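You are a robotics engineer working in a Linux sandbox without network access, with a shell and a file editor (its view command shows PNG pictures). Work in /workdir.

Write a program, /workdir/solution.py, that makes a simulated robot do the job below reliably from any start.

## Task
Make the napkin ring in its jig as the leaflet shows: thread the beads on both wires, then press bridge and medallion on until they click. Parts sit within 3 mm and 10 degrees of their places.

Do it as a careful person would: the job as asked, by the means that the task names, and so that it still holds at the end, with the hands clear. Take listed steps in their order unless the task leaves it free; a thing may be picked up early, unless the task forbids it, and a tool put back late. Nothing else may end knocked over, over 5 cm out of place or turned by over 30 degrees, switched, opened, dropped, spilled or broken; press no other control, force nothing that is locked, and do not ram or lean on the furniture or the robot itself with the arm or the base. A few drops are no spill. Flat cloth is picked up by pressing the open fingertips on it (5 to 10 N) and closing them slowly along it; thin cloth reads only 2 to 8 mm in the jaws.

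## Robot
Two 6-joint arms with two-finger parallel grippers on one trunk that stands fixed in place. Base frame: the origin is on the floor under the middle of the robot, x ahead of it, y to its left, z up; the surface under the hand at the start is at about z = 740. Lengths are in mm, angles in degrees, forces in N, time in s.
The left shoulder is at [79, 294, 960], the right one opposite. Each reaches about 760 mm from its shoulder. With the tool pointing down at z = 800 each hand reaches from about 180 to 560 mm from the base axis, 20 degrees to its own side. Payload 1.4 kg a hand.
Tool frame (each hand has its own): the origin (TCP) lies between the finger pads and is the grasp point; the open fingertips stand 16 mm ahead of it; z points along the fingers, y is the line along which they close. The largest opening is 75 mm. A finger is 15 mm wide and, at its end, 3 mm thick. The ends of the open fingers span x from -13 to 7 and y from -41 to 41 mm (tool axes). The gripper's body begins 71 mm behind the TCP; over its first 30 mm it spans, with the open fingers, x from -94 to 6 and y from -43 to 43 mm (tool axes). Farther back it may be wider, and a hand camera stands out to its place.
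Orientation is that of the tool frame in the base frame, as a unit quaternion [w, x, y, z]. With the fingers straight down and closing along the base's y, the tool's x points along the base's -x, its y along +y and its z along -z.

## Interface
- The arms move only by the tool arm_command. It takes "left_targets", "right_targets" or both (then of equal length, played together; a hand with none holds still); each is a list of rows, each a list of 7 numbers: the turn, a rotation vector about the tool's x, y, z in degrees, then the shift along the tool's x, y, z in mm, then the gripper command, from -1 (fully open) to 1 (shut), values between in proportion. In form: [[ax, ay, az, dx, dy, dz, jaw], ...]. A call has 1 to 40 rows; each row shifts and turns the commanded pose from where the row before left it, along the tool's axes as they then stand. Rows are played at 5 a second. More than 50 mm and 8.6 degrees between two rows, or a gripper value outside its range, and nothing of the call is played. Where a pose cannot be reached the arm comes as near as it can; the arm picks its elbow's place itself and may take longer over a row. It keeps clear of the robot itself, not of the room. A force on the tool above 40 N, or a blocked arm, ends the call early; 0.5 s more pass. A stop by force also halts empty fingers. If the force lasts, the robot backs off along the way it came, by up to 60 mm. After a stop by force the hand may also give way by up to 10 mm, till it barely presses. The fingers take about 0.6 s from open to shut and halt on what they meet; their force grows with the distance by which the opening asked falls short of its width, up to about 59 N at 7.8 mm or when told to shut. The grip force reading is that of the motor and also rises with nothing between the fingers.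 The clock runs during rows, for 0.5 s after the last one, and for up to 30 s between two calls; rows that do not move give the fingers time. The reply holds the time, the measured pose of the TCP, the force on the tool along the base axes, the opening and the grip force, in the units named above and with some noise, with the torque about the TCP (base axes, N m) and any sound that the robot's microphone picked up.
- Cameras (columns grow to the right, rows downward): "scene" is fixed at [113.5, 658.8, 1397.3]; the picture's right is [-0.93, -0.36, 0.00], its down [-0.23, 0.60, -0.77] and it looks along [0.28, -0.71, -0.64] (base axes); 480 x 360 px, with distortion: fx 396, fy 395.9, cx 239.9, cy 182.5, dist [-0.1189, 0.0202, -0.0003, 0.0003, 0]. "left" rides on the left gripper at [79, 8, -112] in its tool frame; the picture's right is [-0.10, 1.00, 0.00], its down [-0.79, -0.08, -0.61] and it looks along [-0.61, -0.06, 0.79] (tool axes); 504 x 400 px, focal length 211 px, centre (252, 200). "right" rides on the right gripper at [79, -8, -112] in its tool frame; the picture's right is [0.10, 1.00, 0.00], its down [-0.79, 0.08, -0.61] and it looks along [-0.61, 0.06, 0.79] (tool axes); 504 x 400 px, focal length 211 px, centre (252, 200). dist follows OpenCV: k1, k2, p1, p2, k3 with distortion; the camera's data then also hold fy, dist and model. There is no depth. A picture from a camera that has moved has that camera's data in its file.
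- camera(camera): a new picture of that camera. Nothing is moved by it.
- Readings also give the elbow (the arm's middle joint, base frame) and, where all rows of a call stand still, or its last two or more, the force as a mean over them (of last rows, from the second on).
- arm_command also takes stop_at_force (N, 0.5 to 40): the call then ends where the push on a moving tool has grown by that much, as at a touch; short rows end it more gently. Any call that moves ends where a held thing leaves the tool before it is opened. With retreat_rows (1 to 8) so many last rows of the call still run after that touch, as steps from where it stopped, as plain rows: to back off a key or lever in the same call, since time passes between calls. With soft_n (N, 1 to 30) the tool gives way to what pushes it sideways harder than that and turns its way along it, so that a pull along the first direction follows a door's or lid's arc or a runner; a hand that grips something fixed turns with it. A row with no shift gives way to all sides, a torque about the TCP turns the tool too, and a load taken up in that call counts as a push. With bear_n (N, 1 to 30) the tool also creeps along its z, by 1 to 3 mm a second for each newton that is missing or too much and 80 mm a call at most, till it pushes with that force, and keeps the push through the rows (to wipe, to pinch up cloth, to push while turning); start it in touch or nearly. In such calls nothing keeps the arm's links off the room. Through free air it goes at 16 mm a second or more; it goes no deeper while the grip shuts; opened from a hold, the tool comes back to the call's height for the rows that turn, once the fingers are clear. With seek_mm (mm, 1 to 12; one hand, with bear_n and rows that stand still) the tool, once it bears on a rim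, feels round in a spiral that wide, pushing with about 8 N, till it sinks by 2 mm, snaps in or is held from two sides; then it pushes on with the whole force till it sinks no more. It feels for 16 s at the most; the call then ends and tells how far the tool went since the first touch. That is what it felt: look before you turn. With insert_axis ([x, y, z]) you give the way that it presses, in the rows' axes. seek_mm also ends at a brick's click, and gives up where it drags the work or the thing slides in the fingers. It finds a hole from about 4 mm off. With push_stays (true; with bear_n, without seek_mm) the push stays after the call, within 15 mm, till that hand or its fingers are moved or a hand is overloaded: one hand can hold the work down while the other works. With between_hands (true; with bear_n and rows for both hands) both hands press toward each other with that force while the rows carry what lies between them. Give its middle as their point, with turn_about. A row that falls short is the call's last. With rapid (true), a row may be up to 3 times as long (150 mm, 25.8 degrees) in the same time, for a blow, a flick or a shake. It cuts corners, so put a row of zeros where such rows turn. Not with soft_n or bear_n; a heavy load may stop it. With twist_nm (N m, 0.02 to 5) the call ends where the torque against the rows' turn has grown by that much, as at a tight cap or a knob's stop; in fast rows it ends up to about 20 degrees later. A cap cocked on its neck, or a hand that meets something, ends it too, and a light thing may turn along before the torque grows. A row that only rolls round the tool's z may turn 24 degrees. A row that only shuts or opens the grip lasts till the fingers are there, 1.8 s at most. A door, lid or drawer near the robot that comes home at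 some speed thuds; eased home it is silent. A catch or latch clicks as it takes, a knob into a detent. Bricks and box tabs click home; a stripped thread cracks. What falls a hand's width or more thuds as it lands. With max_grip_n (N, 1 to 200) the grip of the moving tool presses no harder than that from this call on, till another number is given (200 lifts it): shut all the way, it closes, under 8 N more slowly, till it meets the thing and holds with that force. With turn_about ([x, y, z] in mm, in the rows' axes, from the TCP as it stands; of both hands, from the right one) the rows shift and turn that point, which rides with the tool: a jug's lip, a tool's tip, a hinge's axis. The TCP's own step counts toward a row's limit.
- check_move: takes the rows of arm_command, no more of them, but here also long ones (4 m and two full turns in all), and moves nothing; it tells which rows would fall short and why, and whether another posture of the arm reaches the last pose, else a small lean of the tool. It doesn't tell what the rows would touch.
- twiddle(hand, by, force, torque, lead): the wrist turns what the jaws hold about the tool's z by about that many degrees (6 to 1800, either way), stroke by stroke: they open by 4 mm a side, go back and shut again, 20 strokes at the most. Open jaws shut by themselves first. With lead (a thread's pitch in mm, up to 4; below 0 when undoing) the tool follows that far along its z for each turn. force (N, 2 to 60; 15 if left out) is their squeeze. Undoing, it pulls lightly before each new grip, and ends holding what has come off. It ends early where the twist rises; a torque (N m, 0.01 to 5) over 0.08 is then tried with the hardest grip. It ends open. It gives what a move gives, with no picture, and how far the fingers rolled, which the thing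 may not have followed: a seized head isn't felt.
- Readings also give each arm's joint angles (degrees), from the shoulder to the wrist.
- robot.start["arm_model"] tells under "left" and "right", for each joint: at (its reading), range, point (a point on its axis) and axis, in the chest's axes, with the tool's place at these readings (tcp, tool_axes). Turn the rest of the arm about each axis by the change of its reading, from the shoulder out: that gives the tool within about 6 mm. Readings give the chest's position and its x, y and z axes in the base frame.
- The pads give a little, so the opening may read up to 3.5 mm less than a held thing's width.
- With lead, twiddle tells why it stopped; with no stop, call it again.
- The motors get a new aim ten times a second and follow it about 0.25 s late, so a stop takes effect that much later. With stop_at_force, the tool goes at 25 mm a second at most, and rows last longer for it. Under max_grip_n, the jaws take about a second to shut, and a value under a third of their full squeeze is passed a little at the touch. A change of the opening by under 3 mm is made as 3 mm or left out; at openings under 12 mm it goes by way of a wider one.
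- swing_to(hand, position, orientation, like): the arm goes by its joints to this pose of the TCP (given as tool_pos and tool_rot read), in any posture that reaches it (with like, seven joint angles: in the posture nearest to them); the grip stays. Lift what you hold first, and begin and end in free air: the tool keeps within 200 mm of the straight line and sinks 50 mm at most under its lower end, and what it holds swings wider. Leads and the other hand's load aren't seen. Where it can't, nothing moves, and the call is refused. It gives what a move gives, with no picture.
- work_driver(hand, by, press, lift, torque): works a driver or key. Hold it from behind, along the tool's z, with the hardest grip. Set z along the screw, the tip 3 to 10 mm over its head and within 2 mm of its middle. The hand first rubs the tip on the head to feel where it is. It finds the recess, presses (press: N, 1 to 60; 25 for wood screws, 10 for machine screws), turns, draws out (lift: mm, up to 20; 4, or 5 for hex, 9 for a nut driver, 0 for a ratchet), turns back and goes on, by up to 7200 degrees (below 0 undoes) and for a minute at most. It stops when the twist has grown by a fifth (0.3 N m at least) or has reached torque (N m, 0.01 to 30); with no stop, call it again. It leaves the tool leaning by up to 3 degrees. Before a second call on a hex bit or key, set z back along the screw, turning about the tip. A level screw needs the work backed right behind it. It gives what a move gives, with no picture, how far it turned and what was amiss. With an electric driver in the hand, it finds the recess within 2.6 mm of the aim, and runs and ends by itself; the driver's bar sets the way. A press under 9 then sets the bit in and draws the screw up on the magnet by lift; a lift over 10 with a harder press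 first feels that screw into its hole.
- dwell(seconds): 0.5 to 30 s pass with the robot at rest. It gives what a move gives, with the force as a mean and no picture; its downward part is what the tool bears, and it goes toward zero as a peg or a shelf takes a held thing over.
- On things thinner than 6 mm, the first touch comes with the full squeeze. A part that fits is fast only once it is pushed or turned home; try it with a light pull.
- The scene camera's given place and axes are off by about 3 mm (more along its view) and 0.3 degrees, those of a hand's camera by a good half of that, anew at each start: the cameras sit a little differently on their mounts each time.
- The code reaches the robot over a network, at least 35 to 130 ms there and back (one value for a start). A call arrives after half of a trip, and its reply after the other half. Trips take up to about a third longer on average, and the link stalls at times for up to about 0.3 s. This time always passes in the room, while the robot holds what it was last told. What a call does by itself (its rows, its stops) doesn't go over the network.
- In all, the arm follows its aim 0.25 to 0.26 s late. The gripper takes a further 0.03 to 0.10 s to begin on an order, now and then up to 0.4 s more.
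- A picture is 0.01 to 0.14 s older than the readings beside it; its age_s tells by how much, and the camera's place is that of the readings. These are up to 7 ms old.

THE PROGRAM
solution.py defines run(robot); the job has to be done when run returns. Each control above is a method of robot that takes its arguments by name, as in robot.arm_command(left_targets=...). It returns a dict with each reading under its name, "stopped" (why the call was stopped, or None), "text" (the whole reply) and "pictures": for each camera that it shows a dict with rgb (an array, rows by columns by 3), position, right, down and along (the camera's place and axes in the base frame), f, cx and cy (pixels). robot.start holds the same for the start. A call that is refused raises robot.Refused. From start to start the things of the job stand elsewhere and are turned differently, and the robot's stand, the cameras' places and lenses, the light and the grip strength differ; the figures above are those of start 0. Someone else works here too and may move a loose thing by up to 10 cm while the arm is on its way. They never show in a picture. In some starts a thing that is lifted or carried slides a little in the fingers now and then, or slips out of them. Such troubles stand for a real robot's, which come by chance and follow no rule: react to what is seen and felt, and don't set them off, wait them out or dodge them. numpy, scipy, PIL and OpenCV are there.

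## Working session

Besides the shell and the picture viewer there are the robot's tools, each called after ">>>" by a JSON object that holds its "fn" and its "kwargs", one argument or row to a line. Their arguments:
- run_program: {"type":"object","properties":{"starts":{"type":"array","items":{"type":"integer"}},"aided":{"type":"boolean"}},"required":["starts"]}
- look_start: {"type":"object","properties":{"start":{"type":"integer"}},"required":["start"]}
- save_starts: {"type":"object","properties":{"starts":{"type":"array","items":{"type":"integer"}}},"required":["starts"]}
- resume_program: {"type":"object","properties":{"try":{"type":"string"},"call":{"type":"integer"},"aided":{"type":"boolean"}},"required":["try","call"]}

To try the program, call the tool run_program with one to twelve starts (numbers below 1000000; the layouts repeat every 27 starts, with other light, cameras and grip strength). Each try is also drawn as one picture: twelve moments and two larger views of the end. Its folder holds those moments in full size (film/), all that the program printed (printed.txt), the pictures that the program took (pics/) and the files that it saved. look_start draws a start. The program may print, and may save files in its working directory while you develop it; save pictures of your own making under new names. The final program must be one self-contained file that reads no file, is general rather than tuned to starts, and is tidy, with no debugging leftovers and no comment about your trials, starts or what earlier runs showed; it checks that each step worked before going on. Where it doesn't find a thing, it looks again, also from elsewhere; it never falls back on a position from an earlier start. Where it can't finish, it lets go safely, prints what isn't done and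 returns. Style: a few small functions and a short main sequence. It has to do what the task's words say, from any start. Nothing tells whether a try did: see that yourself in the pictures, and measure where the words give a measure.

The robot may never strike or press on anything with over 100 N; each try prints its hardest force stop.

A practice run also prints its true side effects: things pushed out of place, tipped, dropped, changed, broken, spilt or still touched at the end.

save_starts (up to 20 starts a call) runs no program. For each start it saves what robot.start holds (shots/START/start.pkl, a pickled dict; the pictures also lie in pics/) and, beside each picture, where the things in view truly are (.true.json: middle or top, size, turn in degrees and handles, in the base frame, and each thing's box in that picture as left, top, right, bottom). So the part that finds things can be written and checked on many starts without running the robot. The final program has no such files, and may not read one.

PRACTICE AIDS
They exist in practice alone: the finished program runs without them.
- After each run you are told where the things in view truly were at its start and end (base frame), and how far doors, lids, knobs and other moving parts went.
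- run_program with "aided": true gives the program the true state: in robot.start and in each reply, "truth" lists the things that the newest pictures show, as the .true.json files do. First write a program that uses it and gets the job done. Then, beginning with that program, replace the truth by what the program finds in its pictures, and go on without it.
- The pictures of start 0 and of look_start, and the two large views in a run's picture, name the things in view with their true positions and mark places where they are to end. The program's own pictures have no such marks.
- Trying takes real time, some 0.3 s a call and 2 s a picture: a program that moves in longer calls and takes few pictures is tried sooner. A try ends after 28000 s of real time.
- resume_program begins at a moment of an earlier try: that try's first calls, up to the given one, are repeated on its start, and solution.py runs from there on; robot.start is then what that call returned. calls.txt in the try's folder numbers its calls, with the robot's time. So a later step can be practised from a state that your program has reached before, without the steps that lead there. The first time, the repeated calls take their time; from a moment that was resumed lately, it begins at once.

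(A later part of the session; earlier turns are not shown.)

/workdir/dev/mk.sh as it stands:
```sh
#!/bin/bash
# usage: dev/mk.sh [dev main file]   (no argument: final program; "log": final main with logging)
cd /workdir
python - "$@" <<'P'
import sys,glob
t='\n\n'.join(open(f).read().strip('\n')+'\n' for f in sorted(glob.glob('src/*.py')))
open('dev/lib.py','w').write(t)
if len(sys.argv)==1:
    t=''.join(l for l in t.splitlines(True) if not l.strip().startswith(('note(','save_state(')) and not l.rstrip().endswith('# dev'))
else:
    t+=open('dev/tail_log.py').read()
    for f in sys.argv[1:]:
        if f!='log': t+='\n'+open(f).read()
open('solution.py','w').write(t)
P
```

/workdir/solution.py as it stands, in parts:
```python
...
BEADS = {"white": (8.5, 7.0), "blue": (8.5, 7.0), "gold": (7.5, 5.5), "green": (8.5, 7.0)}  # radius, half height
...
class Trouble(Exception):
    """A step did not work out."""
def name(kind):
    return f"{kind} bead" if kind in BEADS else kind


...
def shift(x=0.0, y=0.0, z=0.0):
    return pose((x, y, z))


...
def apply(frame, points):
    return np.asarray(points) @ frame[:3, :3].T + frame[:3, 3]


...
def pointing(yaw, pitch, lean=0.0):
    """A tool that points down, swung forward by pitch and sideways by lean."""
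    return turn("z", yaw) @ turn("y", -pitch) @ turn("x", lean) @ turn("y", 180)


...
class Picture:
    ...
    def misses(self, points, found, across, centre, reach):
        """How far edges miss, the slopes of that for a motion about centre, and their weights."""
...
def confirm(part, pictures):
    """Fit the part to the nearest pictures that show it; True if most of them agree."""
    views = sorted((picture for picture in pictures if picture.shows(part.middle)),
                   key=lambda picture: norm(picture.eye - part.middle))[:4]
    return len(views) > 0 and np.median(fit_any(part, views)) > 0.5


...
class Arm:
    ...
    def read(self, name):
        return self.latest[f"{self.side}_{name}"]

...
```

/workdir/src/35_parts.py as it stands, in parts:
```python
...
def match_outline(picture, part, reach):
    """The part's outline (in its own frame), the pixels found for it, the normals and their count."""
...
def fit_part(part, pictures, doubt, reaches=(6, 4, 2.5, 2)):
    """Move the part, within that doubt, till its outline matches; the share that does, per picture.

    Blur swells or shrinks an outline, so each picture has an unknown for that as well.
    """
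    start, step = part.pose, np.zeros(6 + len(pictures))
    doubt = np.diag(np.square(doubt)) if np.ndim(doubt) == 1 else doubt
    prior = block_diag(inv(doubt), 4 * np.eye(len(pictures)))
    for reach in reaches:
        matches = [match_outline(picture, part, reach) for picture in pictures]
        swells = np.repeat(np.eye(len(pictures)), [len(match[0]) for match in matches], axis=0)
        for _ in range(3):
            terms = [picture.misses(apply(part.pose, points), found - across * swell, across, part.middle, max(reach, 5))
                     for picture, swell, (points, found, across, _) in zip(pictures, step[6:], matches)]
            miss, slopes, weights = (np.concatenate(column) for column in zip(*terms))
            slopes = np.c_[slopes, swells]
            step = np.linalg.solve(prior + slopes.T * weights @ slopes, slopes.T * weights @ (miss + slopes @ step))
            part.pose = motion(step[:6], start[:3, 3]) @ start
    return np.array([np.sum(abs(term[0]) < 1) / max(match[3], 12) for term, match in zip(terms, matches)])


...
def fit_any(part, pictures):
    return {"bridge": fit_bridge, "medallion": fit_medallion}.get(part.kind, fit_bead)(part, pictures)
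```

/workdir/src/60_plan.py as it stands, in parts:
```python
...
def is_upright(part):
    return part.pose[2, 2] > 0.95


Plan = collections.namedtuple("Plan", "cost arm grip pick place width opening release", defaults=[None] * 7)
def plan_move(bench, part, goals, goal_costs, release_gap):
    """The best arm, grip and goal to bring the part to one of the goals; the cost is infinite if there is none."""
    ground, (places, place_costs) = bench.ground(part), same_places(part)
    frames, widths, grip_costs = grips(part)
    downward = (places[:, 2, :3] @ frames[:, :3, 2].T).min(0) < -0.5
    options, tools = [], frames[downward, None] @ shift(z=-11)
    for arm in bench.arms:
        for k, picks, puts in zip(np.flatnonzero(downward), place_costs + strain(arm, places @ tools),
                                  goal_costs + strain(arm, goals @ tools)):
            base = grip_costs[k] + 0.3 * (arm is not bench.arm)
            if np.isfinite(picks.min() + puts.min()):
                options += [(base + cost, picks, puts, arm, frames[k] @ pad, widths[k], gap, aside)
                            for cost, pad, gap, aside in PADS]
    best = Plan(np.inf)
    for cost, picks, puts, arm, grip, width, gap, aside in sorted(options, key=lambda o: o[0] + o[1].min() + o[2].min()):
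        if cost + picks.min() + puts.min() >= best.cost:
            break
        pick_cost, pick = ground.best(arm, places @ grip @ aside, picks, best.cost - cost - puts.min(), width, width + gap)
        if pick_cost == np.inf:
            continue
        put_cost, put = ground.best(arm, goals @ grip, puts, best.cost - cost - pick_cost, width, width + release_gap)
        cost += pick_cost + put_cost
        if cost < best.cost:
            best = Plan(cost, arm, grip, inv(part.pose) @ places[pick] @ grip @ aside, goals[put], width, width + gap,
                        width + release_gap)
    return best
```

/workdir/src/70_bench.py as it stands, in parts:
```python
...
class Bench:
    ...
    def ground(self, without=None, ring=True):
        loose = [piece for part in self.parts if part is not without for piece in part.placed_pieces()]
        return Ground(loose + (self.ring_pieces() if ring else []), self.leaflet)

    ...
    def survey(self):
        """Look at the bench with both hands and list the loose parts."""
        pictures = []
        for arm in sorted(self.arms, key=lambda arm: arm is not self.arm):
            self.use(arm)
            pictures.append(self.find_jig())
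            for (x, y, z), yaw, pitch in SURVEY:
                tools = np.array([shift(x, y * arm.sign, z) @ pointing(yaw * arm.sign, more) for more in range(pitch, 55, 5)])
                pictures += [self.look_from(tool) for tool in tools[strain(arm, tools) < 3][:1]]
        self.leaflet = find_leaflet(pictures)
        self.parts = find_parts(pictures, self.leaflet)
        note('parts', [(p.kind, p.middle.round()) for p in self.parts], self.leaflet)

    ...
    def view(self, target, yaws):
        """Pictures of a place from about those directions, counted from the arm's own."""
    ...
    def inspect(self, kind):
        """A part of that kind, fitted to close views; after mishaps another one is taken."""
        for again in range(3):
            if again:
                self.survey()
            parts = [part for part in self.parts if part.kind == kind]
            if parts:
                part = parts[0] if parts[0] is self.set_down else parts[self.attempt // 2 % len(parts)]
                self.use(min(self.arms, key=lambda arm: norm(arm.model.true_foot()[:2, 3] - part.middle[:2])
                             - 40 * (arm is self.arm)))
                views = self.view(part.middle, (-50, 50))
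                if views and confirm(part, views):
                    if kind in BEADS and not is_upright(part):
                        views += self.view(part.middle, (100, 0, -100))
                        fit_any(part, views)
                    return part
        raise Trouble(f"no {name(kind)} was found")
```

```bash
cd /workdir && python - <<'P'
import re
def sub(f,a,b):
    t=open(f).read(); assert t.count(a)==1,(f,a); open(f,'w').write(t.replace(a,b))
sub('src/70_bench.py','''                views = self.view(part.middle, (-50, 50))
                if views and confirm(part, views):
                    if kind in BEADS and not is_upright(part):
                        views += self.view(part.middle, (100, 0, -100))
                        fit_any(part, views)
                    return part
        raise Trouble(f"no {name(kind)} was found")''','''                if self.examine(part):
                    return part
        raise Trouble(f"no {name(kind)} was found")

    def examine(self, part):
        """Fit the part to two close views, and to more if these leave doubt; True if it is there."""
        place, views = part.pose, self.view(part.middle, (-50, 50))
        if not confirm(part, views):
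            part.pose = place
            return confirm(part, views + self.view(part.middle, (100, 0, -100)))
        if part.kind in BEADS and not is_upright(part):
            fit_any(part, views + self.view(part.middle, (100, 0, -100)))
        return True''')
sub('src/70_bench.py','''                tools = np.array([shift(x, y * arm.sign, z) @ pointing(yaw * arm.sign, more) for more in range(pitch, 55, 5)])
''','''                leans = np.array([pointing(yaw * arm.sign, more) for more in range(pitch, 55, 5)])
                tools = shift(x, y * arm.sign, z) @ leans
''')
sub('src/35_parts.py','''            terms = [picture.misses(apply(part.pose, points), found - across * swell, across, part.middle, max(reach, 5))
''','''            terms = [picture.misses(apply(part.pose, points), found - across * swell, across, part.middle, slack)
''')
sub('src/35_parts.py','''        matches = [match_outline(picture, part, reach) for picture in pictures]
''','''        matches, slack = [match_outline(picture, part, reach) for picture in pictures], max(reach, 5)
''')
sub('src/60_plan.py','''    best = Plan(np.inf)
    for cost, picks, puts, arm, grip, width, gap, aside in sorted(options, key=lambda o: o[0] + o[1].min() + o[2].min()):
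        if cost + picks.min() + puts.min() >= best.cost:
            break
        pick_cost, pick = ground.best(arm, places @ grip @ aside, picks, best.cost - cost - puts.min(), width, width + gap)
''','''    options.sort(key=lambda option: option[0] + option[1].min() + option[2].min())
    best = Plan(np.inf)
    for cost, picks, puts, arm, grip, width, gap, aside in options:
        limit = best.cost - cost - puts.min()
        if picks.min() >= limit:
            break
        pick_cost, pick = ground.best(arm, places @ grip @ aside, picks, limit, width, width + gap)
''')
P
dev/mk.sh && awk 'length>120' solution.py; wc -l solution.py; python -c "import solution"; python -m pyflakes solution.py 2>/dev/null; cat dev/tail_log.py | head -80; ls dev
```

```text
1454 solution.py


# ================= dev only
import pickle, traceback, builtins, time as _time
np.set_printoptions(precision=2, suppress=True, linewidth=220)
_LOG = []
_TXT = []
def note(*a):
    _TXT.append('[%d/%d] ' % (_N[0], _N[1]) + ' '.join(str(x) for x in a))
_N = [0, 0]
class Proxy:
    def __init__(s, robot):
        s._r = robot; s.start = robot.start; s.Refused = robot.Refused; s.truth = robot.start.get('truth')
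        _LOG.append(('start', {}, {k: v for k, v in robot.start.items()}))
    def __getattr__(s, name):
        f = getattr(s._r, name)
        def call(**k):
            r = f(**k); d = {a: b for a, b in r.items() if a != 'pictures'}
            _N[1] += 1
            if name == 'camera':
                d['pictures'] = {c: {a: b for a, b in p.items() if a != 'rgb'} for c, p in r['pictures'].items()}; s.truth = r.get('truth')
            else:
                _N[0] += 1
                if r.get('stopped') or 'heard' in r['text']: note(name, 'STOP', r.get('stopped'), [l for l in r['text'].split('\n') if 'heard' in l])
            _LOG.append((name, k, d)); return r
        return call
main = run
def run(robot):
    try: main(Proxy(robot))
    except Exception: note(traceback.format_exc()); print(traceback.format_exc()[-600:])
    pickle.dump(_LOG, open('log.pkl', 'wb')); open('notes.txt', 'w').write('\n'.join(_TXT) + '\n')
_KIND={'white bead':'white','blue bead':'blue','gold bead':'gold','green bead':'green','brass bridge':'bridge','jar medallion':'medallion'}
_FR=[]
def err(part, frame=np.eye(4)):
    """estimate minus truth (aided runs)"""
    T=[d['truth'] for n,k,d in _LOG if d.get('truth') and n in('camera','start')]
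    if not T: return ''
    if not _FR: _FR.extend([t['centre'] for L in T for t in L if 'frame' in t['name']][:1])
    c=apply(frame@part.pose,{'bridge':(0,0,3),'medallion':(0,0,-6)}.get(part.kind,(0,0,0)))
    L=[(c-(np.array(t['centre'])-[_FR[0][0],_FR[0][1],740]),t['tilt'],t['yaw']) for t in T[-1] if _KIND.get(t['name'])==part.kind]
    if not L: return 'ERR none'
    e,tl,yw=min(L,key=lambda l:norm(l[0]));return 'ERR %s tilt %d yaw %d'%(e.round(1),tl,yw)
def show(part,plan):
    def d(T):
        q=plan.arm.model.joints(T);return 'z%s y%s q%s'%(T[:3,2].round(2),T[:3,1].round(2),q.round().astype(int))
    return '%s w%.1f pad%s pick %s | put %s %s'%(plan.arm.side,plan.width,inv(plan.grip)[:3,3].round(1),d(part.pose@plan.pick),plan.place[:3,3].round(),d(plan.place@plan.grip))

def save_state(bench,name,plan=None):
    f=lambda L:[(p.kind,p.pose) for p in L]
    pickle.dump(dict(models={a.side:dict(a.model.__dict__) for a in bench.arms},arms={a.side:(a.asked_opening,a.clicked) for a in bench.arms},arm=bench.arm.side,parts=f(bench.parts),built=f(bench.built),held=f([bench.held] if bench.held else []),leaflet=bench.leaflet,taken_at=bench.taken_at,plan=plan and tuple(plan._replace(arm=plan.arm.side))),open(name+'.state','wb'))
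    note('STATE',name)
def load_state(robot,path):
    D=pickle.load(open('/workdir/runs/'+path+'.state','rb'));now=robot.start
    robot.start=pickle.load(open('/workdir/shots/1/start.pkl','rb'))
    bench=Bench(robot);robot.start=now;bench.arms[0].latest.update(now)
    for a in bench.arms:
        a.model.__dict__.update(D['models'][a.side]);a.asked_opening,a.latest['clicked']=D['arms'][a.side]
        if a.side==D['arm']: bench.arm=a
    f=lambda L:[Part(k,p) for k,p in L]
    bench.parts,bench.built,bench.leaflet=f(D['parts']),f(D['built']),D['leaflet'];bench.held=(f(D['held'])+[None])[0];bench.taken_at=D.get('taken_at');bench.plan=D.get('plan') and Plan(*D['plan'])._replace(arm=bench.arm)
    return bench
def truth(name):
    T=[d['truth'] for n,k,d in _LOG if d.get('truth') and n in('camera','start')]
    return [(t['centre'],t['yaw'],t['tilt']) for t in (T[-1] if T else []) if name in t['name']]
E.pkl
b147.pkl
base.py
beadstats.py
bridges.pkl
dev
edge.py
errs.py
held.pkl
lib.py
mk.sh
models.pkl
models.py
moved.py
off.py
resume.txt
runs
t1.py
t10.py
t11.py
t12.py
t13.py
t14.py
t15.py
t16.py
t17.py
t18.py
t19.py
t2.py
t20.py
t21.py
t2b.py
t3.py
t4.py
t5.py
t6.py
t7.py
t8.py
t9.py
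t_parts.py
t_plan.py
tail_log.py
v
v705.pkl
view.py
x1.py
x2.py
x3.py
x4.py
x_common.py
```

```bash
cd /workdir && dev/mk.sh log && python -c "import solution"
```

```text
(no output)
```

>>> {"fn": "run_program", "kwargs": {
  "starts": [1080,1081,1082,1083,1084,1085,1086,1087,1088,1089,1090,1091]
}}

```text
start 1080: the program ran to its end; ended at 710 s after 514 calls; force stops 0; side effects: none; picture: runs/025_start1080/film.png
truly, at the start (base frame, mm): white bead middle [303.0, -92.0, 747.0], turned 109.0 degrees; white bead middle [548.0, -5.0, 747.0], turned 83.0 degrees; blue bead middle [286.0, 16.0, 747.0], turned 41.0 degrees; blue bead middle [300.0, 113.0, 747.0], turned -138.0 degrees; white bead middle [340.0, 193.0, 748.0], turned -85.0 degrees; white bead middle [587.0, -19.0, 747.0], turned 163.0 degrees; gold bead middle [344.0, 75.0, 745.0], turned 123.0 degrees; gold bead middle [339.0, 34.0, 745.0], turned 68.0 degrees; brass bridge middle [411.0, -13.0, 746.0], turned 130.0 degrees; jar medallion middle [510.0, -100.0, 756.0], turned -90.0 degrees; green bead middle [427.0, 176.0, 757.0], turned -180.0 degrees; brass ring frame middle [475.0, 50.0, 785.0], turned -90.0 degrees; green bead middle [523.0, 224.0, 757.0], turned -180.0 degrees; drip pan middle [548.0, -315.0, 758.0], turned -180.0 degrees; candle cup middle [632.0, -315.0, 770.0], turned -180.0 degrees; drip pan middle [548.0, -400.0, 758.0], turned -180.0 degrees
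truly, at the end (base frame, mm): white bead middle [475.0, 80.0, 793.0], turned 127.0 degrees; white bead middle [476.0, 80.0, 765.0], turned 83.0 degrees; blue bead middle [475.0, 20.0, 779.0], turned 64.0 degrees; blue bead middle [475.0, 80.0, 779.0], turned -127.0 degrees; white bead middle [475.0, 20.0, 793.0], turned -117.0 degrees; white bead middle [475.0, 21.0, 765.0], turned -172.0 degrees; gold bead middle [476.0, 20.0, 805.0], turned 73.0 degrees; brass bridge middle [475.0, 50.0, 820.0], turned 90.0 degrees; jar medallion middle [475.0, 50.0, 828.0], turned -90.0 degrees; green bead middle [427.0, 176.0, 757.0], turned -180.0 degrees; green bead middle [523.0, 224.0, 757.0], turned -180.0 degrees; drip pan middle [548.0, -315.0, 758.0], turned -180.0 degrees; drip pan middle [548.0, -400.0, 758.0], turned -180.0 degrees; small roof middle [570.0, 403.0, 762.0], turned -95.0 degrees; candle cup middle [632.0, -315.0, 770.0], turned -180.0 degrees; brass ring frame middle [475.0, 50.0, 785.0], turned -90.0 degrees
Mishap: the fingers met something at the white bead.
The napkin ring is finished.

start 1081: the program ran to its end; ended at 702 s after 536 calls; force stops 0; side effects: none; picture: runs/025_start1081/film.png
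truly, at the start (base frame, mm): white bead middle [572.0, -111.0, 757.0], turned -135.0 degrees; white bead middle [586.0, 157.0, 757.0], turned -117.0 degrees; blue bead middle [516.0, -99.0, 757.0], turned 65.0 degrees; blue bead middle [445.0, 34.0, 747.0], turned 141.0 degrees; white bead middle [430.0, 81.0, 747.0], turned -119.0 degrees; white bead middle [600.0, 106.0, 747.0], turned 70.0 degrees; gold bead middle [349.0, -94.0, 745.0], turned -163.0 degrees; gold bead middle [608.0, -97.0, 755.0], turned 108.0 degrees; brass bridge middle [425.0, 136.0, 746.0], turned -176.0 degrees; jar medallion middle [351.0, -35.0, 746.0], turned -167.0 degrees; green bead middle [477.0, 176.0, 757.0], turned 180.0 degrees; brass ring frame middle [525.0, 50.0, 785.0], turned -90.0 degrees; green bead middle [573.0, 224.0, 757.0], turned 180.0 degrees; drip pan middle [598.0, -315.0, 758.0], turned 180.0 degrees
truly, at the end (base frame, mm): white bead middle [526.0, 19.0, 793.0], turned -96.0 degrees; white bead middle [525.0, 79.0, 793.0], turned -128.0 degrees; blue bead middle [525.0, 19.0, 779.0], turned 71.0 degrees; blue bead middle [525.0, 79.0, 779.0], turned 152.0 degrees; white bead middle [525.0, 79.0, 765.0], turned -121.0 degrees; white bead middle [526.0, 20.0, 765.0], turned 76.0 degrees; gold bead middle [526.0, 19.0, 805.0], turned -164.0 degrees; gold bead middle [525.0, 79.0, 805.0], turned 123.0 degrees; brass bridge middle [525.0, 49.0, 820.0], turned 90.0 degrees; jar medallion middle [525.0, 49.0, 828.0], turned -89.0 degrees; green bead middle [477.0, 176.0, 757.0], turned 180.0 degrees; green bead middle [573.0, 224.0, 757.0], turned 180.0 degrees; drip pan middle [598.0, -315.0, 758.0], turned 180.0 degrees; drip pan middle [598.0, -400.0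, 758.0], turned 180.0 degrees; small roof middle [620.0, 403.0, 762.0], turned -95.0 degrees; drip pan middle [598.0, -485.0, 758.0], turned 180.0 degrees
Mishap: the bridge is not in the fingers as it should be.
The napkin ring is finished.

start 1082: the program ran to its end; ended at 578 s after 366 calls; force stops 0; side effects: none; picture: runs/025_start1082/film.png
truly, at the start (base frame, mm): white bead middle [334.0, 25.0, 747.0], turned 91.0 degrees; white bead middle [348.0, -40.0, 747.0], turned 116.0 degrees; blue bead middle [626.0, -114.0, 747.0], turned -81.0 degrees; blue bead middle [405.0, -126.0, 747.0], turned -38.0 degrees; white bead middle [481.0, 25.0, 747.0], turned 91.0 degrees; white bead middle [442.0, -12.0, 747.0], turned -170.0 degrees; gold bead middle [419.0, 32.0, 747.0], turned -120.0 degrees; gold bead middle [358.0, -97.0, 745.0], turned 142.0 degrees; brass bridge middle [623.0, -62.0, 746.0], turned 27.0 degrees; jar medallion middle [535.0, -189.0, 756.0], turned 104.0 degrees; green bead middle [477.0, 76.0, 757.0], turned 180.0 degrees; brass ring frame middle [525.0, -50.0, 785.0], turned -90.0 degrees; green bead middle [573.0, 124.0, 757.0], turned 180.0 degrees
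truly, at the end (base frame, mm): white bead middle [334.0, 25.0, 747.0], turned 91.0 degrees; white bead middle [348.0, -40.0, 747.0], turned 116.0 degrees; blue bead middle [542.0, -21.0, 764.0], turned -52.0 degrees; blue bead middle [526.0, -20.0, 779.0], turned -36.0 degrees; white bead middle [525.0, -80.0, 765.0], turned 117.0 degrees; white bead middle [525.0, -20.0, 765.0], turned -169.0 degrees; gold bead middle [419.0, 32.0, 747.0], turned -120.0 degrees; gold bead middle [358.0, -97.0, 745.0], turned 142.0 degrees; brass bridge middle [623.0, -62.0, 746.0], turned 27.0 degrees; jar medallion middle [535.0, -189.0, 756.0], turned 104.0 degrees; drip pan middle [598.0, -415.0, 758.0], turned 180.0 degrees; green bead middle [477.0, 76.0, 757.0], turned 180.0 degrees; small roof middle [620.0, 303.0, 762.0], turned -95.0 degrees; green bead middle [573.0, 124.0, 757.0], turned 180.0 degrees; brass ring frame middle [525.0, -50.0, 785.0], turned -90.0 degrees; large roof middle [640.0, 475.0, 767.0], turned -86.0 degrees
Mishap: the blue bead is not on the ring.
Mishap: the blue bead cannot be reached.
Mishap: the blue bead cannot be reached.
Mishap: the blue bead cannot be reached.
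Mishap: the blue bead cannot be reached.
Mishap: the blue bead cannot be reached.
Mishap: the blue bead cannot be reached.
Not done: the blue bead could not be put on. Not on the ring: blue bead, white bead, white bead, gold bead, gold bead, bridge, medallion.

start 1083: the program ran to its end; ended at 719 s after 539 calls; force stops 0; side effects: none; picture: runs/025_start1083/film.png
truly, at the start (base frame, mm): white bead middle [482.0, 257.0, 757.0], turned 92.0 degrees; white bead middle [608.0, 130.0, 747.0], turned 32.0 degrees; blue bead middle [532.0, 189.0, 748.0], turned -167.0 degrees; blue bead middle [330.0, -4.0, 747.0], turned 146.0 degrees; white bead middle [324.0, 186.0, 747.0], turned -37.0 degrees; white bead middle [550.0, 124.0, 747.0], turned -48.0 degrees; gold bead middle [374.0, 177.0, 745.0], turned -71.0 degrees; gold bead middle [404.0, 63.0, 745.0], turned 143.0 degrees; brass bridge middle [324.0, 69.0, 746.0], turned 48.0 degrees; jar medallion middle [564.0, -90.0, 755.0], turned -56.0 degrees; green bead middle [427.0, 226.0, 757.0], turned 180.0 degrees; brass ring frame middle [475.0, 100.0, 785.0], turned -90.0 degrees; green bead middle [523.0, 274.0, 757.0], turned 180.0 degrees; small roof middle [570.0, 453.0, 762.0], turned -95.0 degrees; drip pan middle [548.0, -265.0, 758.0], turned 180.0 degrees
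truly, at the end (base frame, mm): white bead middle [475.0, 70.0, 793.0], turned 101.0 degrees; white bead middle [475.0, 130.0, 793.0], turned 25.0 degrees; blue bead middle [475.0, 130.0, 779.0], turned -54.0 degrees; blue bead middle [475.0, 69.0, 779.0], turned 174.0 degrees; white bead middle [475.0, 129.0, 765.0], turned -29.0 degrees; white bead middle [475.0, 70.0, 765.0], turned -19.0 degrees; gold bead middle [475.0, 129.0, 805.0], turned -41.0 degrees; gold bead middle [475.0, 70.0, 805.0], turned 169.0 degrees; brass bridge middle [475.0, 100.0, 820.0], turned 90.0 degrees; jar medallion middle [475.0, 100.0, 828.0], turned -91.0 degrees; green bead middle [427.0, 226.0, 757.0], turned 180.0 degrees; green bead middle [523.0, 274.0, 757.0], turned 180.0 degrees; drip pan middle [548.0, -350.0, 758.0], turned 180.0 degrees; drip pan middle [548.0, -265.0, 758.0], turned 180.0 degrees; drip pan middle [548.0, -435.0, 758.0], turned 180.0 degrees; brass ring frame middle [475.0, 100.0, 785.0], turned -90.0 degrees
The napkin ring is finished.

start 1084: the program ran to its end; ended at 1275 s after 1130 calls; force stops 0; side effects: none; picture: runs/025_start1084/film.png
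truly, at the start (base frame, mm): white bead middle [613.0, 201.0, 747.0], turned 23.0 degrees; white bead middle [570.0, 43.0, 747.0], turned -123.0 degrees; blue bead middle [564.0, 286.0, 757.0], turned 71.0 degrees; blue bead middle [520.0, 63.0, 747.0], turned -72.0 degrees; white bead middle [563.0, 236.0, 757.0], turned -174.0 degrees; white bead middle [472.0, -55.0, 757.0], turned -33.0 degrees; gold bead middle [487.0, 230.0, 755.0], turned -3.0 degrees; gold bead middle [584.0, 133.0, 745.0], turned 54.0 degrees; brass bridge middle [348.0, 187.0, 746.0], turned 101.0 degrees; jar medallion middle [343.0, 95.0, 746.0], turned -91.0 degrees; green bead middle [427.0, 226.0, 757.0], turned 180.0 degrees; green bead middle [523.0, 274.0, 757.0], turned 180.0 degrees; drip pan middle [548.0, -350.0, 758.0], turned 180.0 degrees; brass ring frame middle [475.0, 100.0, 785.0], turned -90.0 degrees; drip pan middle [548.0, -435.0, 758.0], turned 180.0 degrees; drip pan middle [548.0, -265.0, 758.0], turned 180.0 degrees
truly, at the end (base frame, mm): white bead middle [475.0, 70.0, 765.0], turned -16.0 degrees; white bead middle [475.0, 129.0, 765.0], turned -145.0 degrees; blue bead middle [475.0, 129.0, 779.0], turned 91.0 degrees; blue bead middle [475.0, 70.0, 779.0], turned -106.0 degrees; white bead middle [475.0, 129.0, 793.0], turned -173.0 degrees; white bead middle [475.0, 70.0, 793.0], turned -29.0 degrees; gold bead middle [475.0, 129.0, 805.0], turned -55.0 degrees; gold bead middle [475.0, 70.0, 805.0], turned 16.0 degrees; brass bridge middle [475.0, 100.0, 820.0], turned 90.0 degrees; jar medallion middle [475.0, 100.0, 828.0], turned -90.0 degrees; green bead middle [427.0, 226.0, 757.0], turned 180.0 degrees; green bead middle [523.0, 274.0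, 757.0], turned 180.0 degrees; drip pan middle [548.0, -350.0, 758.0], turned 180.0 degrees; drip pan middle [548.0, -265.0, 758.0], turned 180.0 degrees; drip pan middle [548.0, -435.0, 758.0], turned 180.0 degrees; brass ring frame middle [475.0, 100.0, 785.0], turned -90.0 degrees
Mishap: the bridge did not go on.
Mishap: the bridge is not on the ring.
The napkin ring is finished.

start 1085: the program ran to its end; ended at 685 s after 502 calls; force stops 0; side effects: none; picture: runs/025_start1085/film.png
truly, at the start (base frame, mm): white bead middle [289.0, -151.0, 747.0], turned -87.0 degrees; white bead middle [548.0, -44.0, 747.0], turned -135.0 degrees; blue bead middle [588.0, -15.0, 747.0], turned 1.0 degrees; blue bead middle [397.0, -1.0, 747.0], turned -165.0 degrees; white bead middle [390.0, -175.0, 757.0], turned -79.0 degrees; white bead middle [432.0, -99.0, 747.0], turned 65.0 degrees; gold bead middle [607.0, 53.0, 745.0], turned -171.0 degrees; gold bead middle [349.0, -48.0, 745.0], turned 60.0 degrees; brass bridge middle [286.0, 81.0, 746.0], turned -109.0 degrees; jar medallion middle [491.0, -196.0, 756.0], turned 161.0 degrees; green bead middle [427.0, 76.0, 757.0], turned 180.0 degrees; brass ring frame middle [475.0, -50.0, 785.0], turned -90.0 degrees; green bead middle [523.0, 124.0, 757.0], turned 180.0 degrees; drip pan middle [548.0, -415.0, 758.0], turned 180.0 degrees; candle cup middle [632.0, -415.0, 770.0], turned 180.0 degrees; drip pan middle [548.0, -500.0, 758.0], turned 180.0 degrees
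truly, at the end (base frame, mm): white bead middle [475.0, -20.0, 793.0], turned -84.0 degrees; white bead middle [475.0, -20.0, 765.0], turned -116.0 degrees; blue bead middle [475.0, -79.0, 779.0], turned -22.0 degrees; blue bead middle [476.0, -20.0, 779.0], turned -174.0 degrees; white bead middle [475.0, -79.0, 793.0], turned -49.0 degrees; white bead middle [475.0, -79.0, 765.0], turned 97.0 degrees; gold bead middle [475.0, -20.0, 805.0], turned 160.0 degrees; gold bead middle [475.0, -80.0, 805.0], turned 53.0 degrees; brass bridge middle [475.0, -50.0, 820.0], turned 90.0 degrees; jar medallion middle [475.0, -50.0, 828.0], turned -89.0 degrees; drip pan middle [548.0, -415.0, 758.0], turned 180.0 degrees; small roof middle [570.0, 303.0, 762.0], turned -95.0 degrees; green bead middle [427.0, 76.0, 757.0], turned 180.0 degrees; green bead middle [523.0, 124.0, 757.0], turned 180.0 degrees; drip pan middle [548.0, -500.0, 758.0], turned 180.0 degrees; large roof middle [590.0, 475.0, 767.0], turned -86.0 degrees
The napkin ring is finished.

start 1086: the program ran to its end; ended at 675 s after 501 calls; force stops 0; side effects: none; picture: runs/025_start1086/film.png
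truly, at the start (base frame, mm): white bead middle [460.0, 22.0, 747.0], turned -144.0 degrees; white bead middle [379.0, 46.0, 747.0], turned 47.0 degrees; blue bead middle [376.0, 95.0, 747.0], turned 23.0 degrees; blue bead middle [348.0, 266.0, 747.0], turned 168.0 degrees; white bead middle [326.0, 170.0, 747.0], turned -19.0 degrees; white bead middle [487.0, 165.0, 747.0], turned -173.0 degrees; gold bead middle [412.0, 177.0, 745.0], turned 73.0 degrees; gold bead middle [441.0, 88.0, 745.0], turned -18.0 degrees; brass bridge middle [624.0, 166.0, 746.0], turned -140.0 degrees; jar medallion middle [540.0, -23.0, 756.0], turned -11.0 degrees; green bead middle [477.0, 226.0, 757.0], turned 180.0 degrees; green bead middle [573.0, 274.0, 757.0], turned 180.0 degrees; brass ring frame middle [525.0, 100.0, 785.0], turned -90.0 degrees; small roof middle [620.0, 453.0, 762.0], turned -95.0 degrees; drip pan middle [598.0, -265.0, 758.0], turned 180.0 degrees
truly, at the end (base frame, mm): white bead middle [526.0, 70.0, 793.0], turned -117.0 degrees; white bead middle [526.0, 130.0, 765.0], turned 64.0 degrees; blue bead middle [526.0, 130.0, 779.0], turned 34.0 degrees; blue bead middle [526.0, 70.0, 779.0], turned 141.0 degrees; white bead middle [526.0, 130.0, 793.0], turned -6.0 degrees; white bead middle [526.0, 70.0, 765.0], turned -174.0 degrees; gold bead middle [526.0, 130.0, 805.0], turned 96.0 degrees; gold bead middle [526.0, 70.0, 805.0], turned -18.0 degrees; brass bridge middle [525.0, 100.0, 820.0], turned 90.0 degrees; jar medallion middle [525.0, 100.0, 828.0], turned -90.0 degrees; green bead middle [573.0, 274.0, 757.0], turned 180.0 degrees; drip pan middle [598.0, -350.0, 758.0], turned 180.0 degrees; drip pan middle [598.0, -265.0,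 758.0], turned 180.0 degrees; drip pan middle [598.0, -435.0, 758.0], turned 180.0 degrees; brass ring frame middle [525.0, 100.0, 785.0], turned -90.0 degrees; candle cup middle [682.0, -350.0, 770.0], turned 180.0 degrees
The napkin ring is finished.

start 1087: the program ran to its end; ended at 735 s after 521 calls; force stops 0; side effects: none; picture: runs/025_start1087/film.png
truly, at the start (base frame, mm): white bead middle [374.0, 44.0, 747.0], turned 40.0 degrees; white bead middle [565.0, 78.0, 747.0], turned -9.0 degrees; blue bead middle [562.0, 160.0, 747.0], turned -175.0 degrees; blue bead middle [410.0, 98.0, 747.0], turned -44.0 degrees; white bead middle [296.0, 98.0, 747.0], turned -178.0 degrees; white bead middle [335.0, 70.0, 747.0], turned 149.0 degrees; gold bead middle [351.0, 175.0, 745.0], turned -105.0 degrees; gold bead middle [343.0, 114.0, 745.0], turned -179.0 degrees; brass bridge middle [612.0, -49.0, 746.0], turned -98.0 degrees; jar medallion middle [495.0, -39.0, 756.0], turned -18.0 degrees; green bead middle [427.0, 226.0, 757.0], turned 180.0 degrees; brass ring frame middle [475.0, 100.0, 785.0], turned -90.0 degrees; green bead middle [523.0, 274.0, 757.0], turned 180.0 degrees; small roof middle [570.0, 453.0, 762.0], turned -95.0 degrees; drip pan middle [548.0, -265.0, 758.0], turned 180.0 degrees
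truly, at the end (base frame, mm): white bead middle [475.0, 129.0, 793.0], turned 36.0 degrees; white bead middle [475.0, 130.0, 765.0], turned -7.0 degrees; blue bead middle [475.0, 129.0, 779.0], turned -178.0 degrees; blue bead middle [475.0, 69.0, 779.0], turned -47.0 degrees; white bead middle [475.0, 70.0, 793.0], turned -169.0 degrees; white bead middle [475.0, 70.0, 765.0], turned 160.0 degrees; gold bead middle [475.0, 129.0, 805.0], turned -103.0 degrees; gold bead middle [476.0, 69.0, 805.0], turned 168.0 degrees; brass bridge middle [475.0, 100.0, 820.0], turned 90.0 degrees; jar medallion middle [475.0, 100.0, 828.0], turned -89.0 degrees; green bead middle [427.0, 226.0, 757.0], turned 180.0 degrees; green bead middle [523.0, 274.0, 757.0], turned 180.0 degrees; drip pan middle [548.0, -350.0, 758.0], turned 180.0 degrees; drip pan middle [548.0, -265.0, 758.0], turned 180.0 degrees; drip pan middle [548.0, -435.0, 758.0], turned 180.0 degrees; brass ring frame middle [475.0, 100.0, 785.0], turned -90.0 degrees
The napkin ring is finished.

start 1088: the program ran to its end; ended at 626 s after 477 calls; force stops 0; side effects: none; picture: runs/025_start1088/film.png
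truly, at the start (base frame, mm): white bead middle [580.0, 123.0, 747.0], turned -161.0 degrees; white bead middle [385.0, 104.0, 747.0], turned -126.0 degrees; blue bead middle [596.0, 82.0, 747.0], turned 134.0 degrees; blue bead middle [383.0, 25.0, 747.0], turned -87.0 degrees; white bead middle [314.0, -50.0, 747.0], turned -138.0 degrees; white bead middle [544.0, 71.0, 747.0], turned -172.0 degrees; gold bead middle [319.0, 148.0, 745.0], turned 4.0 degrees; gold bead middle [405.0, 65.0, 745.0], turned 102.0 degrees; brass bridge middle [589.0, -154.0, 746.0], turned 58.0 degrees; jar medallion middle [457.0, -90.0, 756.0], turned -80.0 degrees; green bead middle [427.0, 176.0, 757.0], turned -180.0 degrees; brass ring frame middle [475.0, 50.0, 785.0], turned -90.0 degrees; green bead middle [523.0, 224.0, 757.0], turned -180.0 degrees; drip pan middle [548.0, -315.0, 758.0], turned -180.0 degrees
truly, at the end (base frame, mm): white bead middle [476.0, 20.0, 765.0], turned -172.0 degrees; white bead middle [475.0, 80.0, 793.0], turned -127.0 degrees; blue bead middle [475.0, 20.0, 779.0], turned 130.0 degrees; blue bead middle [475.0, 80.0, 779.0], turned -75.0 degrees; white bead middle [475.0, 20.0, 793.0], turned -148.0 degrees; white bead middle [475.0, 80.0, 765.0], turned 168.0 degrees; gold bead middle [475.0, 20.0, 805.0], turned 4.0 degrees; gold bead middle [475.0, 80.0, 805.0], turned 126.0 degrees; brass bridge middle [475.0, 50.0, 820.0], turned -90.0 degrees; jar medallion middle [475.0, 50.0, 828.0], turned -89.0 degrees; green bead middle [427.0, 176.0, 757.0], turned -180.0 degrees; drip pan middle [548.0, -315.0, 758.0], turned -180.0 degrees; green bead middle [523.0, 224.0, 757.0], turned -180.0 degrees; drip pan middle [548.0, -400.0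, 758.0], turned -180.0 degrees; small roof middle [570.0, 403.0, 762.0], turned -95.0 degrees; candle cup middle [632.0, -315.0, 770.0], turned -180.0 degrees
The napkin ring is finished.

start 1089: the program ran to its end; ended at 653 s after 484 calls; force stops 0; side effects: none; picture: runs/025_start1089/film.png
truly, at the start (base frame, mm): white bead middle [383.0, -27.0, 747.0], turned 105.0 degrees; white bead middle [416.0, -98.0, 747.0], turned -124.0 degrees; blue bead middle [362.0, -68.0, 747.0], turned 119.0 degrees; blue bead middle [552.0, 86.0, 757.0], turned 144.0 degrees; white bead middle [585.0, -80.0, 747.0], turned 147.0 degrees; white bead middle [290.0, 113.0, 747.0], turned 154.0 degrees; gold bead middle [545.0, -54.0, 745.0], turned -89.0 degrees; gold bead middle [562.0, 128.0, 755.0], turned -76.0 degrees; brass bridge middle [561.0, 6.0, 746.0], turned -125.0 degrees; jar medallion middle [315.0, -136.0, 746.0], turned -110.0 degrees; brass ring frame middle [475.0, -50.0, 785.0], turned -90.0 degrees; green bead middle [427.0, 76.0, 757.0], turned 180.0 degrees; green bead middle [523.0, 124.0, 757.0], turned 180.0 degrees; drip pan middle [548.0, -415.0, 758.0], turned 180.0 degrees
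truly, at the end (base frame, mm): white bead middle [475.0, -80.0, 765.0], turned 109.0 degrees; white bead middle [476.0, -80.0, 793.0], turned -127.0 degrees; blue bead middle [475.0, -20.0, 779.0], turned 90.0 degrees; blue bead middle [475.0, -80.0, 779.0], turned 123.0 degrees; white bead middle [475.0, -20.0, 765.0], turned 167.0 degrees; white bead middle [475.0, -21.0, 793.0], turned 167.0 degrees; gold bead middle [475.0, -80.0, 805.0], turned -110.0 degrees; gold bead middle [475.0, -20.0, 805.0], turned -85.0 degrees; brass bridge middle [475.0, -50.0, 820.0], turned 90.0 degrees; jar medallion middle [475.0, -50.0, 828.0], turned -90.0 degrees; drip pan middle [548.0, -415.0, 758.0], turned 180.0 degrees; small roof middle [570.0, 303.0, 762.0], turned -95.0 degrees; green bead middle [427.0, 76.0, 757.0], turned 180.0 degrees; drip pan middle [548.0, -500.0, 758.0], turned 180.0 degrees; green bead middle [523.0, 124.0, 757.0], turned 180.0 degrees; large roof middle [590.0, 475.0, 767.0], turned -86.0 degrees
Mishap: the white bead is no longer where it was.
The napkin ring is finished.

start 1090: the program ran to its end; ended at 623 s after 493 calls; force stops 0; side effects: none; picture: runs/025_start1090/film.png
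truly, at the start (base frame, mm): white bead middle [596.0, 123.0, 747.0], turned 64.0 degrees; white bead middle [347.0, -104.0, 747.0], turned -155.0 degrees; blue bead middle [363.0, -3.0, 747.0], turned -158.0 degrees; blue bead middle [409.0, 62.0, 747.0], turned 172.0 degrees; white bead middle [353.0, -65.0, 747.0], turned 166.0 degrees; white bead middle [555.0, -4.0, 747.0], turned 178.0 degrees; gold bead middle [369.0, 49.0, 745.0], turned 158.0 degrees; gold bead middle [611.0, 39.0, 745.0], turned -93.0 degrees; brass bridge middle [547.0, 65.0, 746.0], turned 31.0 degrees; jar medallion middle [582.0, -119.0, 747.0], turned -166.0 degrees; green bead middle [427.0, 176.0, 757.0], turned -180.0 degrees; green bead middle [523.0, 224.0, 757.0], turned -180.0 degrees; brass ring frame middle [475.0, 50.0, 785.0], turned -90.0 degrees; small roof middle [570.0, 403.0, 762.0], turned -95.0 degrees; drip pan middle [548.0, -315.0, 758.0], turned -180.0 degrees; candle cup middle [632.0, -315.0, 770.0], turned -180.0 degrees
truly, at the end (base frame, mm): white bead middle [475.0, 79.0, 765.0], turned 53.0 degrees; white bead middle [475.0, 20.0, 793.0], turned -162.0 degrees; blue bead middle [475.0, 79.0, 779.0], turned -144.0 degrees; blue bead middle [475.0, 20.0, 779.0], turned 170.0 degrees; white bead middle [475.0, 80.0, 793.0], turned 152.0 degrees; white bead middle [475.0, 20.0, 765.0], turned 166.0 degrees; gold bead middle [474.0, 20.0, 805.0], turned 171.0 degrees; gold bead middle [475.0, 79.0, 805.0], turned -84.0 degrees; brass bridge middle [475.0, 50.0, 820.0], turned 90.0 degrees; jar medallion middle [475.0, 50.0, 828.0], turned -88.0 degrees; green bead middle [427.0, 176.0, 757.0], turned -180.0 degrees; green bead middle [523.0, 224.0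, 757.0], turned -180.0 degrees; drip pan middle [548.0, -315.0, 758.0], turned -180.0 degrees; drip pan middle [548.0, -400.0, 758.0], turned -180.0 degrees; small roof middle [570.0, 403.0, 762.0], turned -95.0 degrees; drip pan middle [548.0, -485.0, 758.0], turned -180.0 degrees
The napkin ring is finished.

start 1091: the program ran to its end; ended at 633 s after 494 calls; force stops 0; side effects: none; picture: runs/025_start1091/film.png
truly, at the start (base frame, mm): white bead middle [583.0, 17.0, 747.0], turned -178.0 degrees; white bead middle [404.0, -11.0, 747.0], turned 119.0 degrees; blue bead middle [605.0, 60.0, 747.0], turned 50.0 degrees; blue bead middle [558.0, -63.0, 747.0], turned 20.0 degrees; white bead middle [406.0, 71.0, 747.0], turned 78.0 degrees; white bead middle [312.0, 125.0, 747.0], turned 175.0 degrees; gold bead middle [349.0, 23.0, 745.0], turned -72.0 degrees; gold bead middle [386.0, 28.0, 745.0], turned -174.0 degrees; brass bridge middle [494.0, -122.0, 756.0], turned 64.0 degrees; jar medallion middle [317.0, -49.0, 746.0], turned 139.0 degrees; green bead middle [427.0, 126.0, 757.0], turned -180.0 degrees; brass ring frame middle [475.0, 0.0, 785.0], turned -90.0 degrees; green bead middle [523.0, 174.0, 757.0], turned -180.0 degrees; small roof middle [570.0, 353.0, 762.0], turned -95.0 degrees
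truly, at the end (base frame, mm): white bead middle [475.0, 30.0, 765.0], turned 172.0 degrees; white bead middle [475.0, -30.0, 793.0], turned 126.0 degrees; blue bead middle [475.0, -29.0, 779.0], turned 41.0 degrees; blue bead middle [475.0, 30.0, 779.0], turned 32.0 degrees; white bead middle [475.0, -29.0, 765.0], turned 81.0 degrees; white bead middle [475.0, 30.0, 793.0], turned 175.0 degrees; gold bead middle [475.0, 30.0, 805.0], turned -62.0 degrees; gold bead middle [474.0, -30.0, 805.0], turned -163.0 degrees; brass bridge middle [475.0, 0.0, 820.0], turned 90.0 degrees; jar medallion middle [475.0, 0.0, 828.0], turned -91.0 degrees; green bead middle [427.0, 126.0, 757.0], turned -180.0 degrees; drip pan middle [548.0, -365.0, 758.0], turned -180.0 degrees; small roof middle [570.0, 353.0, 762.0], turned -95.0 degrees; green bead middle [523.0, 174.0, 757.0], turned -180.0 degrees; drip pan middle [548.0, -450.0, 758.0], turned -180.0 degrees; drip pan middle [548.0, -535.0, 758.0], turned -180.0 degrees
The napkin ring is finished.
```

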